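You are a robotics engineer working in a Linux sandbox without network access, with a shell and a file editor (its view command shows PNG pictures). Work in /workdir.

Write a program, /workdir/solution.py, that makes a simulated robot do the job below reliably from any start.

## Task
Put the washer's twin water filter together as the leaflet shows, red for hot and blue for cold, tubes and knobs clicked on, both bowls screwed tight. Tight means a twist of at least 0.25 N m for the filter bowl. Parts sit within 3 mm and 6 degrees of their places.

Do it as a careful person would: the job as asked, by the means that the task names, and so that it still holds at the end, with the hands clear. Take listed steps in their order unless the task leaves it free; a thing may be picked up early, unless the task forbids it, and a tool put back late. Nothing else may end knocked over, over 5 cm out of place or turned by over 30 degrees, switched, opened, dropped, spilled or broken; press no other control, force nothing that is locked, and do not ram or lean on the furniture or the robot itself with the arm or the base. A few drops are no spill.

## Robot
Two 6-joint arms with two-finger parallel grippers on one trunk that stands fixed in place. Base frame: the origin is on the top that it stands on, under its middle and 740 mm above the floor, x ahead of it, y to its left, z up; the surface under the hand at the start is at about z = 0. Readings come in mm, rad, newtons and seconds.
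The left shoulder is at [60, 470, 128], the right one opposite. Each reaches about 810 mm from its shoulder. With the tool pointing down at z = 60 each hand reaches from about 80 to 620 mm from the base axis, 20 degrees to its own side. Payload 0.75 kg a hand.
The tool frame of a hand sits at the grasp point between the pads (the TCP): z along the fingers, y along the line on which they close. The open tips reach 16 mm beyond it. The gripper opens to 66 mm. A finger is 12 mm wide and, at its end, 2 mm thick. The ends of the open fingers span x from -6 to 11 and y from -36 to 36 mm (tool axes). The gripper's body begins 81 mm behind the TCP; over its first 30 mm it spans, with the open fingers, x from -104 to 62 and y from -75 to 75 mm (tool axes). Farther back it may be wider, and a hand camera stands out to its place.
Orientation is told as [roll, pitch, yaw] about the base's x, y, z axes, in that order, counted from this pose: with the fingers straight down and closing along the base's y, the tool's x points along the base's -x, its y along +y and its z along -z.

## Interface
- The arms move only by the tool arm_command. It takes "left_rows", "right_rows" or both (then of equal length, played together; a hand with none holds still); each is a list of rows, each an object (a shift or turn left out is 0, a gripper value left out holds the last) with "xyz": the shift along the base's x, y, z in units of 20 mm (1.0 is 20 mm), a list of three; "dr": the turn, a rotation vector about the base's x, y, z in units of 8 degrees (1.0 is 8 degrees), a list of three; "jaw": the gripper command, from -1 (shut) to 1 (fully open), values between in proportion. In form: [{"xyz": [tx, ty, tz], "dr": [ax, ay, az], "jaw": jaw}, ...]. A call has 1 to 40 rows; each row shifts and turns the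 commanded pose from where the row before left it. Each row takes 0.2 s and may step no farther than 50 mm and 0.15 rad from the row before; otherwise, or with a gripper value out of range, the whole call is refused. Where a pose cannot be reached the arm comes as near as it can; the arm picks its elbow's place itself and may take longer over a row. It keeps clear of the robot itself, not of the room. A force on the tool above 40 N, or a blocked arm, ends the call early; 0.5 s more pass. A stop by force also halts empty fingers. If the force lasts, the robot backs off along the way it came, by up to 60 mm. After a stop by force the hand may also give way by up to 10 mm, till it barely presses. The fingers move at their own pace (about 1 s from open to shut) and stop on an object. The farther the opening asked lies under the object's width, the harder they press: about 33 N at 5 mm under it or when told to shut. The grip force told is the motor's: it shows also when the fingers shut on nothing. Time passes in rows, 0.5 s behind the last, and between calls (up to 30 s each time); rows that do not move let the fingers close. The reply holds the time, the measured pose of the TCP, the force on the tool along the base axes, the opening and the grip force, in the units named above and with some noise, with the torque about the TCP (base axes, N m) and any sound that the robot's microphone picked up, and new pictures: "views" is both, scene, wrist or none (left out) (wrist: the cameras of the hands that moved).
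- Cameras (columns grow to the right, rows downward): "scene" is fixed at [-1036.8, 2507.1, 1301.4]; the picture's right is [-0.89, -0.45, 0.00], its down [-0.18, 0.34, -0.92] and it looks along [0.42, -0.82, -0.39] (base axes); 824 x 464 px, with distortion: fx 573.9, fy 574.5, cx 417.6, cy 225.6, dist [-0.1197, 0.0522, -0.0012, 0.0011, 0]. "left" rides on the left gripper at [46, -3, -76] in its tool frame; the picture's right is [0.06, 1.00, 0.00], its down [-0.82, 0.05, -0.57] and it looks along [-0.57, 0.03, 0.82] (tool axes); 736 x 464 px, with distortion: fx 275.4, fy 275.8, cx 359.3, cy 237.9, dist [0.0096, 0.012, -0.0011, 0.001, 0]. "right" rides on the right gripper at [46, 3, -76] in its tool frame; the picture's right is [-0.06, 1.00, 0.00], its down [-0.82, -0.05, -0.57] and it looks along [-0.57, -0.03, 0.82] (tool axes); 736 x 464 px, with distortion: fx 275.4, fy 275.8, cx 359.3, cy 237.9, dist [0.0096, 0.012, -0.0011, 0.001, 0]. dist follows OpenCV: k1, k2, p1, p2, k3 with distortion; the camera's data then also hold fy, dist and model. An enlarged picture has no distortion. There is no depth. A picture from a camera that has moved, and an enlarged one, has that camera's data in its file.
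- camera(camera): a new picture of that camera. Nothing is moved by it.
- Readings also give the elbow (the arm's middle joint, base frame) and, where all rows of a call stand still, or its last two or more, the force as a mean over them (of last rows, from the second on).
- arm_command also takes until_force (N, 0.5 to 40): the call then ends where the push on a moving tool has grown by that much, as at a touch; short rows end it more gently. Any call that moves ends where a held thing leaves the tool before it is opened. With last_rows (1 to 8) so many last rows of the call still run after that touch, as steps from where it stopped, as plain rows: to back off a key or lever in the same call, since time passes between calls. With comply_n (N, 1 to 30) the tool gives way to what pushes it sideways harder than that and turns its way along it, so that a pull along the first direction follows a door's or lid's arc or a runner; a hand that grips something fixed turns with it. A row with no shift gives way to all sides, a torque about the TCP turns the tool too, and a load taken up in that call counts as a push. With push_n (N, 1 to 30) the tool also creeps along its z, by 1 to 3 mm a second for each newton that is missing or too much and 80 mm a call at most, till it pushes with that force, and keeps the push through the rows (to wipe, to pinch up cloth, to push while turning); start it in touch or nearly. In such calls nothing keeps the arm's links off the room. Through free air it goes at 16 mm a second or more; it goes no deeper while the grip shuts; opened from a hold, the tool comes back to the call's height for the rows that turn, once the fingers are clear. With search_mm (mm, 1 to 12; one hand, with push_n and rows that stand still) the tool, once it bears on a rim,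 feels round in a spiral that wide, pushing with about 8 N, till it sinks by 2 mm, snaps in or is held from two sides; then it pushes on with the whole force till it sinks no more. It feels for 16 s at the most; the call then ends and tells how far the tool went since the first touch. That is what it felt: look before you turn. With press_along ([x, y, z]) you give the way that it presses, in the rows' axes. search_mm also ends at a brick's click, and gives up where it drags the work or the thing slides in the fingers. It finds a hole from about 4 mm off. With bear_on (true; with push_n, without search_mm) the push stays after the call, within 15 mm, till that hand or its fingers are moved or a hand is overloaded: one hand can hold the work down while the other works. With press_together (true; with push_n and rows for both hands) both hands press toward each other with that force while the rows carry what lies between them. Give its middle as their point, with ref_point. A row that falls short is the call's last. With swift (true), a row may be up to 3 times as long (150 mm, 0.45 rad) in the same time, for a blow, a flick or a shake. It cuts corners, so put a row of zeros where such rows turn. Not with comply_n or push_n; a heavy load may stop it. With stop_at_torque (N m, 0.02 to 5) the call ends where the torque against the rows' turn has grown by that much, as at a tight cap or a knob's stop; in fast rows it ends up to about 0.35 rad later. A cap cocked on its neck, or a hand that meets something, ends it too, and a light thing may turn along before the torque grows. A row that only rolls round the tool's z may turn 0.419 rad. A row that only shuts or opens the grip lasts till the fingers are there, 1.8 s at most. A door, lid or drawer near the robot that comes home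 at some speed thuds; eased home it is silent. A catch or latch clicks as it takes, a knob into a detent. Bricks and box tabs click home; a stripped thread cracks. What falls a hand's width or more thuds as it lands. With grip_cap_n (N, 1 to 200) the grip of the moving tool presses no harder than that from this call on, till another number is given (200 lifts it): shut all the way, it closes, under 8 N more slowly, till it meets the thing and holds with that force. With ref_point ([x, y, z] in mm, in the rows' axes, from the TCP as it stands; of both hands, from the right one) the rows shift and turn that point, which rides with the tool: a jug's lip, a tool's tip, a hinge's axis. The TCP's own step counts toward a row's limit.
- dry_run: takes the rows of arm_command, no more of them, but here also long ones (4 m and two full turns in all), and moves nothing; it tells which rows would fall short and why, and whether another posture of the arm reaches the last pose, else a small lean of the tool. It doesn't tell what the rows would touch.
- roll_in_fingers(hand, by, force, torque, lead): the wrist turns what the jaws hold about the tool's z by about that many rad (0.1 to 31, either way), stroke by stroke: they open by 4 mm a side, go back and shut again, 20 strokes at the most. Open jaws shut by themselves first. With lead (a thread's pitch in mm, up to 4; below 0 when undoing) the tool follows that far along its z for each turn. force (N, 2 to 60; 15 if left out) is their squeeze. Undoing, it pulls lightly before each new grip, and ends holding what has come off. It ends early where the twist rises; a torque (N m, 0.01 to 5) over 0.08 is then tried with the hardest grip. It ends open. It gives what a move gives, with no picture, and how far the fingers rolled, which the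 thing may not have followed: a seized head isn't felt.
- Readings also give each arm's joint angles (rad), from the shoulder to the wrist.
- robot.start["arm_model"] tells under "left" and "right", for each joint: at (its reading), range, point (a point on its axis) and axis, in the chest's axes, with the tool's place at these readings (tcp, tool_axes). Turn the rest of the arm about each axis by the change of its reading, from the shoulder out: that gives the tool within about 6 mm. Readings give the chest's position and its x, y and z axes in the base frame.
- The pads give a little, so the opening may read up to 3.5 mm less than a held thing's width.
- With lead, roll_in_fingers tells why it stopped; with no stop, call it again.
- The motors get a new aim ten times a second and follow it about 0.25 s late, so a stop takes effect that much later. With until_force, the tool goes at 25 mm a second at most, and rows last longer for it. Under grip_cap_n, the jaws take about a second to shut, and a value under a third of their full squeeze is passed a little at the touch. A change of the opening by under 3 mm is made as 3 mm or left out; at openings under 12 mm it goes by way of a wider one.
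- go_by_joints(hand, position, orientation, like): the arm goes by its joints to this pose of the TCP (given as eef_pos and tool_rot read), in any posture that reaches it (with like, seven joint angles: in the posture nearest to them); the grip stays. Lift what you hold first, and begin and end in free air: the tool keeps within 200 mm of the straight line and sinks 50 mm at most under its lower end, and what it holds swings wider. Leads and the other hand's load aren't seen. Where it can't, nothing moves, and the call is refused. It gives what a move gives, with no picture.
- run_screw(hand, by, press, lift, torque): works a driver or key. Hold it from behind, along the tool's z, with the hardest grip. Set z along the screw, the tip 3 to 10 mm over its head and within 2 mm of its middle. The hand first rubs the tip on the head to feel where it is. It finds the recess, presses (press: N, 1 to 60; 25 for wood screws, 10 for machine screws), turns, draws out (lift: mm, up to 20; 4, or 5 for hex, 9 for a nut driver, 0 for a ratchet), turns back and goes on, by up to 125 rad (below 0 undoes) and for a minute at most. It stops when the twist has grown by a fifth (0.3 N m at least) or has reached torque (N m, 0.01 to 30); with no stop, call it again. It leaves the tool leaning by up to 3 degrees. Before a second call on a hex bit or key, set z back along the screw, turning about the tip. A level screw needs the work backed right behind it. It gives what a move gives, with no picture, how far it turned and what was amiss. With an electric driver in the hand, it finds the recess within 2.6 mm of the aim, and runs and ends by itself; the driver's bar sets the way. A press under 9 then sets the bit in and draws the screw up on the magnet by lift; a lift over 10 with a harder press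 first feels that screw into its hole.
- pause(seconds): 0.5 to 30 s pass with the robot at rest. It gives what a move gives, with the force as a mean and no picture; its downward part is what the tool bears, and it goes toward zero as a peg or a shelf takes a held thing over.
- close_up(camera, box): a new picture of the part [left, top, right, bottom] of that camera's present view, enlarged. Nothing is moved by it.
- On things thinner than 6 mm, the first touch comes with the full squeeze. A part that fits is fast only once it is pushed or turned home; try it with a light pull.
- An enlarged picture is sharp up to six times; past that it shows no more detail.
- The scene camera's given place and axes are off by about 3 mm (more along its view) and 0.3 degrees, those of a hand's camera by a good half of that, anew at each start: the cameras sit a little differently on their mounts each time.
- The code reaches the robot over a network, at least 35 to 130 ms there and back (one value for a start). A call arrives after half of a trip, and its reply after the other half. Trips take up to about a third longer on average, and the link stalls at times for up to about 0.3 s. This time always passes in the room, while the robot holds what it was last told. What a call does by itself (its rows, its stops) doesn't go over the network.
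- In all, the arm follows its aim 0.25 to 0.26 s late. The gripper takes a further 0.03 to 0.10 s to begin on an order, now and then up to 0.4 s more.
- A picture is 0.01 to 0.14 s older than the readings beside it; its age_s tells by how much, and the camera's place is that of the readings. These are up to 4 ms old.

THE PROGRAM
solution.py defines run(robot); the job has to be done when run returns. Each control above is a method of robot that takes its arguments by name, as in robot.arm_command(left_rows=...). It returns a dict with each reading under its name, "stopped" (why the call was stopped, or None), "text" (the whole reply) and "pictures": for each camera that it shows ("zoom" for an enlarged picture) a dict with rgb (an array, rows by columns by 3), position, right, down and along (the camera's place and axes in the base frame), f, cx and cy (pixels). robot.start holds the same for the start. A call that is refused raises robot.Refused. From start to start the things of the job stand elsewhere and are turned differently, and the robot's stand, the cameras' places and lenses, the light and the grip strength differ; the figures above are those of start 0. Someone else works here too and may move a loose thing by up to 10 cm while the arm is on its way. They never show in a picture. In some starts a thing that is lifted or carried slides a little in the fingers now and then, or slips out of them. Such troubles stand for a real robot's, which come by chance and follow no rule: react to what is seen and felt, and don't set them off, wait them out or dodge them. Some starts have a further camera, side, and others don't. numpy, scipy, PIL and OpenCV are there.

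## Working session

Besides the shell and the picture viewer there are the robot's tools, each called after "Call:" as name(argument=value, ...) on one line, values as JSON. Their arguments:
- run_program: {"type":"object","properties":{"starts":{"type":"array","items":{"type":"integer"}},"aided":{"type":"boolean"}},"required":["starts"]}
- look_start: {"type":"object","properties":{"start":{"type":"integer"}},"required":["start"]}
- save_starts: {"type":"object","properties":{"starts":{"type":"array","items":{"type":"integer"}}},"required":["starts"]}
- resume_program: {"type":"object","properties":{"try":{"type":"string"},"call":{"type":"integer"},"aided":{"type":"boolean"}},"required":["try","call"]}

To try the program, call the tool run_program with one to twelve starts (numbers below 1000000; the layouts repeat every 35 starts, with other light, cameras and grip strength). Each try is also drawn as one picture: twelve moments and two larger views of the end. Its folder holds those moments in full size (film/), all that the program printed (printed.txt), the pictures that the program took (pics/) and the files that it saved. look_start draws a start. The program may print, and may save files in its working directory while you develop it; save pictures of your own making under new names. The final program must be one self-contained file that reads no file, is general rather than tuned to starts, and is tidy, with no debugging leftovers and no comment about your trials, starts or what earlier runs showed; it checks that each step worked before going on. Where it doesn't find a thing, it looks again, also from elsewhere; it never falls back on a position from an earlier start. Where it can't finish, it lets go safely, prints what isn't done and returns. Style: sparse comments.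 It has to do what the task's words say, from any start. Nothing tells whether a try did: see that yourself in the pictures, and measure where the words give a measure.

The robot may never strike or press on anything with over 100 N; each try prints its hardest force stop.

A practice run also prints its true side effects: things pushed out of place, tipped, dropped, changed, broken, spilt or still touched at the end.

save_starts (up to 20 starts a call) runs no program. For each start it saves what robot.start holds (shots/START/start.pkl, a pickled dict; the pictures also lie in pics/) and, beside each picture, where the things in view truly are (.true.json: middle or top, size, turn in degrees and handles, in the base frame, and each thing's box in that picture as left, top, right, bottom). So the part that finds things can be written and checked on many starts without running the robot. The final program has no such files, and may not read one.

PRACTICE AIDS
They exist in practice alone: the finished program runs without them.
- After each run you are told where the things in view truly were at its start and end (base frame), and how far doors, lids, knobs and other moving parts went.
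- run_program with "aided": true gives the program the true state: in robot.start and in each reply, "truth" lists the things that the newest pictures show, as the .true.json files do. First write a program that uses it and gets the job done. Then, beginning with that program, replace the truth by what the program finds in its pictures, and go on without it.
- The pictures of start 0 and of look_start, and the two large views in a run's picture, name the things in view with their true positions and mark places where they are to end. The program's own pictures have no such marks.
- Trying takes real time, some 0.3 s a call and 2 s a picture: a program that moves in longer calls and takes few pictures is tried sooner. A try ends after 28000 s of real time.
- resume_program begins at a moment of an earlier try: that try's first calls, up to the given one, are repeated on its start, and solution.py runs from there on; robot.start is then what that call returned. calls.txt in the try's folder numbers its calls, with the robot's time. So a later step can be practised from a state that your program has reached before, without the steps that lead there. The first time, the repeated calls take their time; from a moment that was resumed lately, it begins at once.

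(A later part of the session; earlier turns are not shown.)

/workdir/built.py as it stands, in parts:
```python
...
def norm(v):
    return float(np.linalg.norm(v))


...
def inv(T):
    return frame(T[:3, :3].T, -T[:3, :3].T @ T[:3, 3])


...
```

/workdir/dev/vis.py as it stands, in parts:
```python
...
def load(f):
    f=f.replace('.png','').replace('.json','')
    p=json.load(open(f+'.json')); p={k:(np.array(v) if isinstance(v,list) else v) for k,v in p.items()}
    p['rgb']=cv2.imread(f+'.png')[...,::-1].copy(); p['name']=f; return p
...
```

View /workdir/dev/seal1198.png

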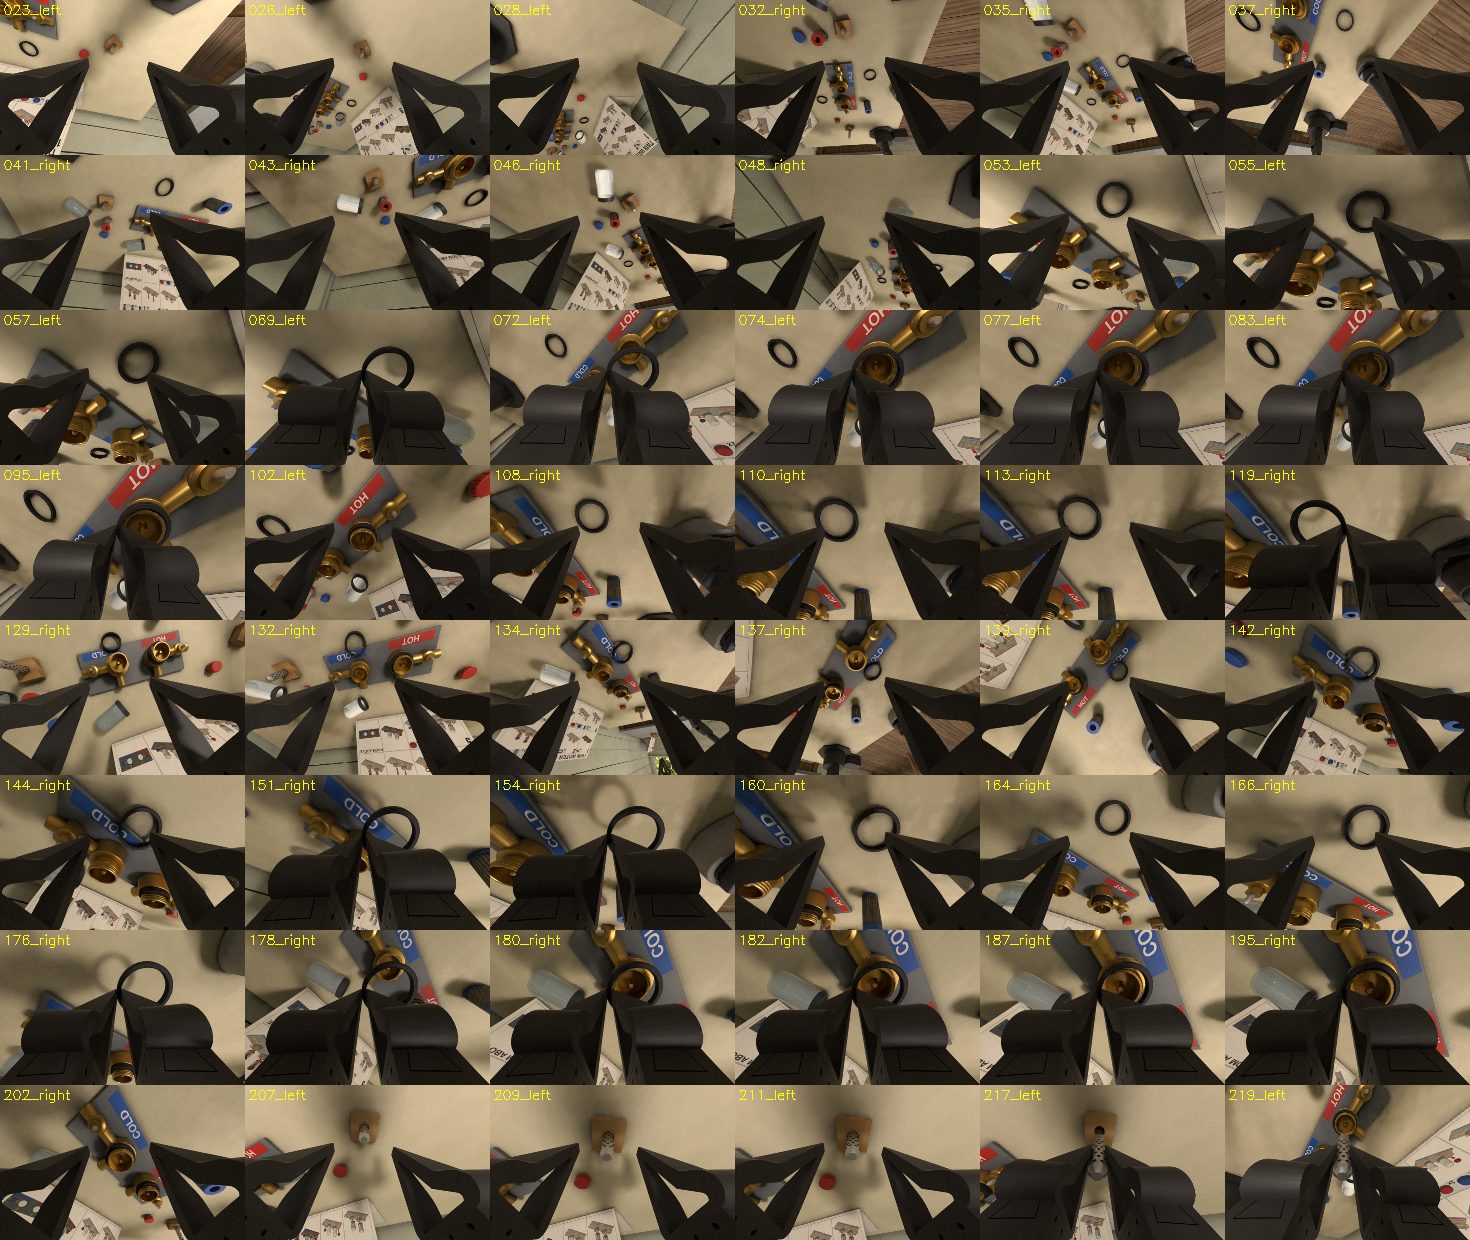

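```bash
cd /workdir/runs; ls 050_start1198/pics | head -6; cat 050_start1198/pics/129_right.json | head -c 700; echo; python3 - <<'E'
import json,glob,itertools
for d in sorted(glob.glob('049_*')+glob.glob('050_*')):
    fs=sorted((f for f in glob.glob(d+'/pics/*.json') if 'true' not in f and not f.split('/')[-1].startswith('000')), key=lambda f:int(f.split('/')[-1].split('_')[0]))
    Z=[(f.split('/')[-1][:-5], json.load(open(f))['position'][2]) for f in fs]
    out=[]
    for high,g in itertools.groupby(Z,key=lambda t:t[1]>185):
        g=list(g)
        if high and len(g)>=3: out.append('%s..%s(%d,z%d-%d)'%(g[0][0],g[-1][0][:3],len(g),min(t[1] for t in g),max(t[1] for t in g)))
    print(d,*out)
E
```

```text
000_left.json
000_left.png
000_right.json
000_right.png
000_scene.json
000_scene.png
{"position": [360.4, -125.2, 296.0], "right": [0.2508, 0.9572, 0.1439], "down": [0.9569, -0.2677, 0.113], "along": [0.1466, 0.1093, -0.9831], "f": 275.4, "cx": 359.3, "cy": 237.9, "fy": 275.8, "dist": [0.0096, 0.012, -0.0011, 0.001, 0], "model": "radial", "age_s": 0.037}
049_start1131 005_left..048(16,z365-381) 210_left..214(3,z195-281) 242_right..247(3,z186-277) 273_right..298(6,z220-299) 305_left..330(6,z195-302) 373_left..430(12,z192-321) 457_right..527(12,z188-315)
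049_start1135 005_left..048(16,z362-384) 207_left..216(3,z196-280) 244_right..252(3,z190-273) 300_right..327(6,z201-271) 334_left..395(14,z198-301) 419_left..494(14,z190-316) 517_right..525(5,z245-288) 547_right..609(12,z187-311)
049_start1140 005_left..048(16,z366-381) 185_right..189(3,z190-282) 218_left..230(5,z194-277) 258_right..290(7,z185-290) 298_left..326(7,z185-290) 372_right..471(16,z185-308) 498_left..567(13,z185-312)
049_start1144 005_left..048(16,z365-379) 177_left..183(3,z193-277) 212_right..226(4,z190-278) 251_right..280(7,z185-280) 290_right..311(5,z205-291) 336_right..409(13,z188-300) 433_right..502(12,z189-315)
049_start1149 005_left..048(16,z363-381) 164_right..176(3,z192-276) 205_left..209(3,z192-275) 236_right..263(6,z206-276) 270_left..296(6,z189-291) 321_left..390(13,z188-308) 413_left..471(13,z186-314)
049_start1153 005_left..048(16,z367-380) 193_right..199(3,z198-284) 228_left..240(3,z193-278) 267_right..295(6,z205-276) 304_left..324(5,z231-299) 368_left..377(5,z248-294) 419_left..502(16,z186-311) 511_left..594(15,z197-311)
049_start1157 005_left..048(16,z361-380) 187_left..202(4,z193-278) 231_right..235(3,z193-276) 263_right..304(7,z202-279) 312_left..337(7,z197-294) 361_left..436(13,z187-310) 460_right..533(14,z190-315)
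049_start1161 005_left..048(16,z364-385) 200_right..213(4,z192-278) 242_left..247(3,z191-280) 274_right..306(7,z187-293) 317_left..337(5,z230-286) 361_right..419(11,z190-316) 447_left..540(15,z187-310)
050_start1190 005_left..048(16,z367-380) 244_left..251(3,z191-275) 279_right..283(3,z193-276) 331_left..356(6,z224-299) 363_left..390(7,z189-294) 428_left..496(13,z188-310) 521_right..593(14,z188-310) 610_left..618(5,z298-310)
050_start1194 005_left..048(16,z364-381) 182_left..201(5,z185-281) 228_right..234(3,z193-277) 278_left..308(8,z190-293) 318_left..338(5,z205-272) 390_left..477(19,z185-311) 502_right..591(15,z190-311)
050_start1198 005_left..048(16,z364-381) 129_right..139(5,z251-304) 219_left..228(4,z188-275) 273_right..279(3,z192-273) 303_right..328(7,z194-300) 338_right..374(7,z186-287) 390_right..401(6,z185-307) 426_left..509(17,z187-313) 536_right..611(15,z187-311)
050_start1203 005_left..048(16,z366-381) 184_left..193(3,z190-273) 221_right..229(3,z189-273) 261_left..286(6,z204-287) 294_left..320(6,z191-300) 344_left..414(14,z186-308) 434_right..444(6,z284-309) 455_right..538(15,z187-310)
050_start1207 005_left..048(16,z368-383) 160_left..165(3,z192-280) 193_right..200(3,z192-275) 246_left..270(7,z187-302) 277_left..322(9,z187-294) 361_left..451(15,z188-317) 475_right..535(13,z189-312)
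050_start1212 005_left..048(16,z365-382) 140_left..147(4,z295-309) 257_left..262(3,z192-279) 308_left..334(7,z186-304) 343_left..364(5,z201-288) 391_left..453(12,z186-321) 479_left..552(13,z187-317)
050_start1216 005_left..048(16,z364-383) 153_left..158(3,z197-281) 186_right..191(3,z192-277) 219_right..252(6,z210-278) 261_left..293(7,z193-306) 308_left..317(5,z254-307) 334_left..343(5,z251-306) 368_left..440(13,z188-318) 465_right..535(13,z191-308)
050_start1221 005_left..048(16,z367-382) 174_right..180(3,z195-281) 210_left..214(3,z192-280) 260_right..283(6,z206-281) 291_left..315(6,z192-301) 339_left..408(13,z189-310) 431_left..500(13,z187-316) 567_right..575(5,z251-303)
```

```bash
cd /workdir; grep -n "def look_over" -A22 src/g_bench.py; grep -n "def lookouts" -A22 src/g_bench.py; grep -n "def survey" -A16 src/g_bench.py
```

```text
136:    def look_over(self, point):
137-        hand = min(self.hands, key=lambda hand: norm(point - hand.arm.shoulder) - 1000 * bool(hand.load))
138-        self.update([view for _, view in self.tour(hand, self.lookouts_over(hand, point))], self.held, point)
95:    def lookouts(hand, views):
96-        side = np.sign(hand.arm.shoulder[1])
97-        for heading, reach, lean, roll in views:
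98-            T = frame(rot(-Y * lean * DEG) @ rot(Z * side * roll * DEG) @ DOWN, (reach, 0, 300))
99-            yield frame(rot(Z * side * heading * DEG), flat(hand.arm.shoulder)) @ T
100-
101:    def lookouts_over(self, hand, point):
102-        """Poses that show the table round a point from different sides."""
103-        reach, space = point - hand.arm.shoulder, self.space(hand)
104-        for side, lean, roll in ((30, 0, -70), (0, 0, -70), (0, 25, 0), (0, 0, 70), (-30, 0, 70)):
105-            turns = [rot(Z * np.arctan2(reach[1], reach[0])) @ rot([side * DEG, -(lean + more) * DEG, 0])
106-                     @ rot(Z * roll * DEG) @ DOWN for more in (0, 15, -15, 30, -30, 45)]
107-            poses = [backed(frame(R, flat(point) + 30 * R[:, 0]), 230) for R in turns]
108-            yield from [T for T in poses if space.along([T]) > 25][:1]
109-
110-    def tour(self, hand, poses):
111-        """The views from those of the poses that the hand gets to."""
112-        self.park(self.other(hand))
113-        taken = []
114-        for T in poses:
115-            with contextlib.suppress(Trouble):
116-                self.travel(hand, T)
117-                taken.append((hand.angles, self.look(hand)[0]))
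118-        return taken
119-
120-    def survey(self, views):
121-        tours = [(hand, self.tour(hand, self.lookouts(hand, views))) for hand in self.hands]
122-        views = [view._replace(camera=hand.arm.pose(angles + self.calibration.lasting(hand.index)) @ hand.mount)
123-                 for hand, taken in tours for angles, view in taken]
120:    def survey(self, views):
121-        tours = [(hand, self.tour(hand, self.lookouts(hand, views))) for hand in self.hands]
122-        views = [view._replace(camera=hand.arm.pose(angles + self.calibration.lasting(hand.index)) @ hand.mount)
123-                 for hand, taken in tours for angles, view in taken]
124-        self.leaflet = self.leaflet or search_leaflet(views)
125-        if self.found_manifold:
126-            self.update(views, self.held)
127-
128-    def searches(self, point):
129-        """Looks round a point, then farther and farther afield, pausing after each look."""
130-        yield self.look_over(point)
131-        yield self.survey(VIEWS)
132-        for other in sorted(np.array(SEARCH_POINTS), key=lambda other: norm(other - point)):
133-            yield self.look_over(other)
134-        yield self.survey(MORE_VIEWS)
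135-
136-    def look_over(self, point):
```

```bash
cd /workdir/runs; python3 - <<'E'
import json,glob,itertools,cv2,numpy as np
rows=[]
for d in sorted(glob.glob('049_*')+glob.glob('050_*')):
    fs=sorted((f for f in glob.glob(d+'/pics/*.json') if 'true' not in f and not f.split('/')[-1].startswith('000')), key=lambda f:int(f.split('/')[-1].split('_')[0]))
    P=[]
    for f in fs:
        c=json.load(open(f)); s=1 if 'left' in f else -1
        M=np.array([[.06*s,1,0],[-.82,.05*s,-.57],[-.57,.03*s,.82]]).T
        R=np.array([c['right'],c['down'],c['along']]).T@np.linalg.inv(M)
        p=np.array(c['position'])-R@[46,-3*s,-76]
        P.append((p+230*R[:,2]-30*R[:,0],R))
    ok=[abs(p[2])<18 for p,R in P]
    i=17; out=[]
    while i<len(fs)-2:
        j=i
        while j<len(fs) and ok[j] and np.linalg.norm(P[j][0]-P[i][0])<35: j+=1
        if j-i>=3 and max(np.linalg.norm(P[k][1]-P[i][1]) for k in range(i,j))>0.5:
            out.append(fs[i].split('/')[-1][:-5])
            ims=[]
            for k in (i-3,i-2,i-1,i,i+1,j):
                f=fs[min(k,len(fs)-1)][:-5]+'.png'; im=cv2.resize(cv2.imread(f),(300,189)); cv2.putText(im,d[-4:]+' '+f.split('/')[-1][:-4],(3,16),0,0.55,(0,255,255),2); ims.append(im)
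            rows.append(np.hstack(ims)); i=j
        else: i+=1
    print(d,out)
n=(len(rows)+1)//2
cv2.imwrite('/workdir/dev/rec_a.png',np.vstack(rows[:n])); cv2.imwrite('/workdir/dev/rec_b.png',np.vstack(rows[n:]))
E
```

```text
049_start1131 []
049_start1135 ['519_right']
049_start1140 []
049_start1144 []
049_start1149 []
049_start1153 ['368_left']
049_start1157 []
049_start1161 []
050_start1190 ['610_left']
050_start1194 ['390_left']
050_start1198 ['129_right', '390_right']
050_start1203 ['434_right']
050_start1207 []
050_start1212 ['140_left']
050_start1216 ['308_left', '334_left']
050_start1221 ['569_right']
```

View /workdir/dev/rec_a.png

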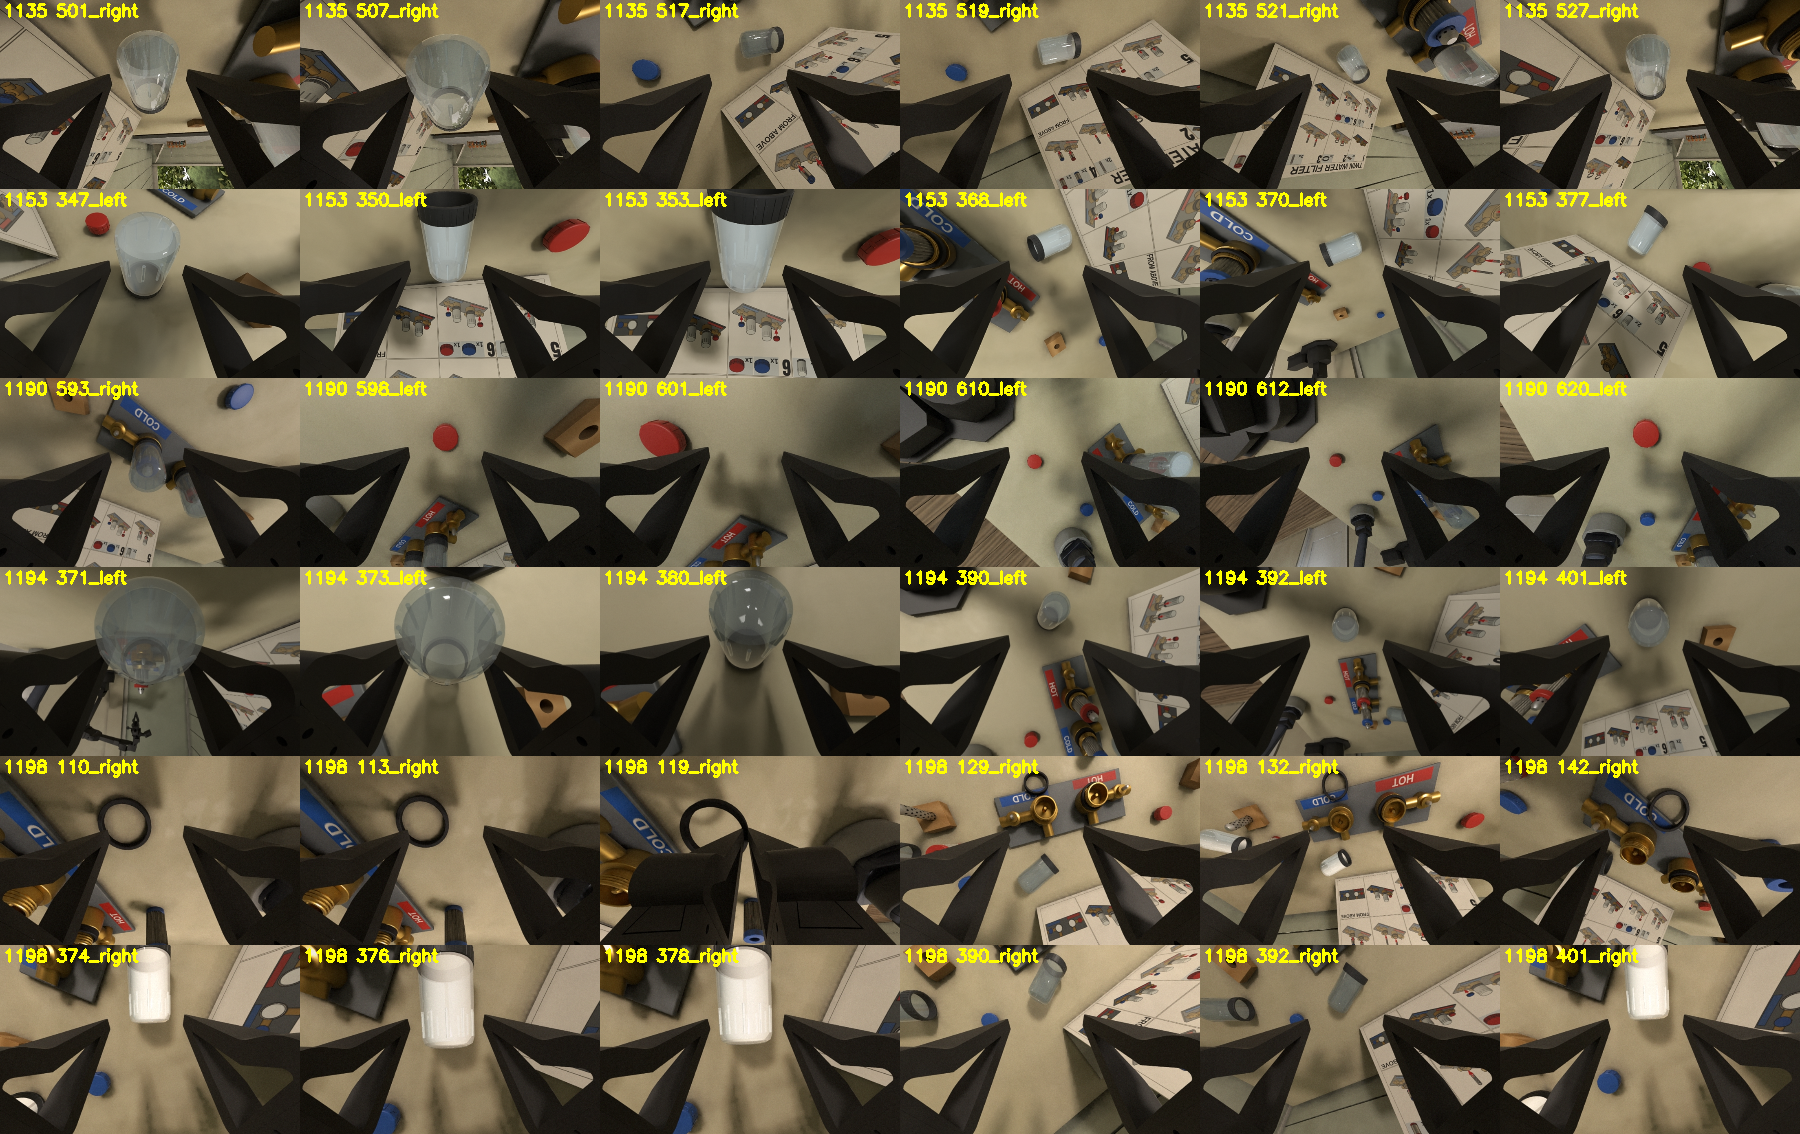

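View /workdir/dev/rec_b.png

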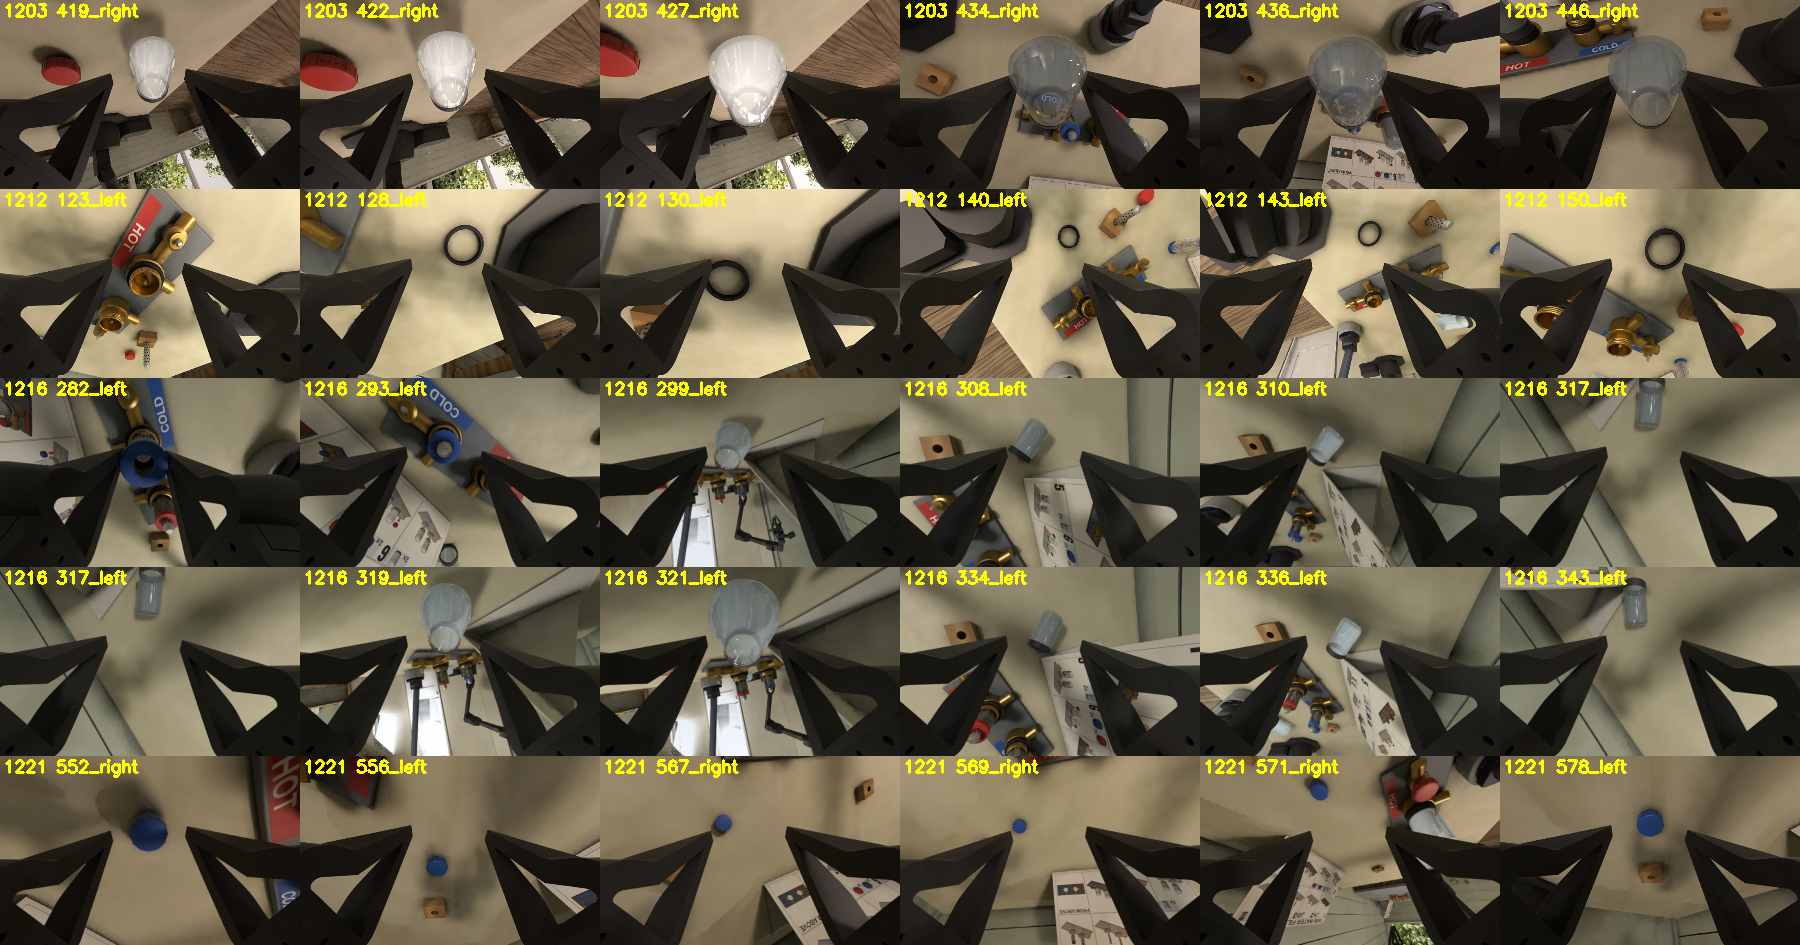

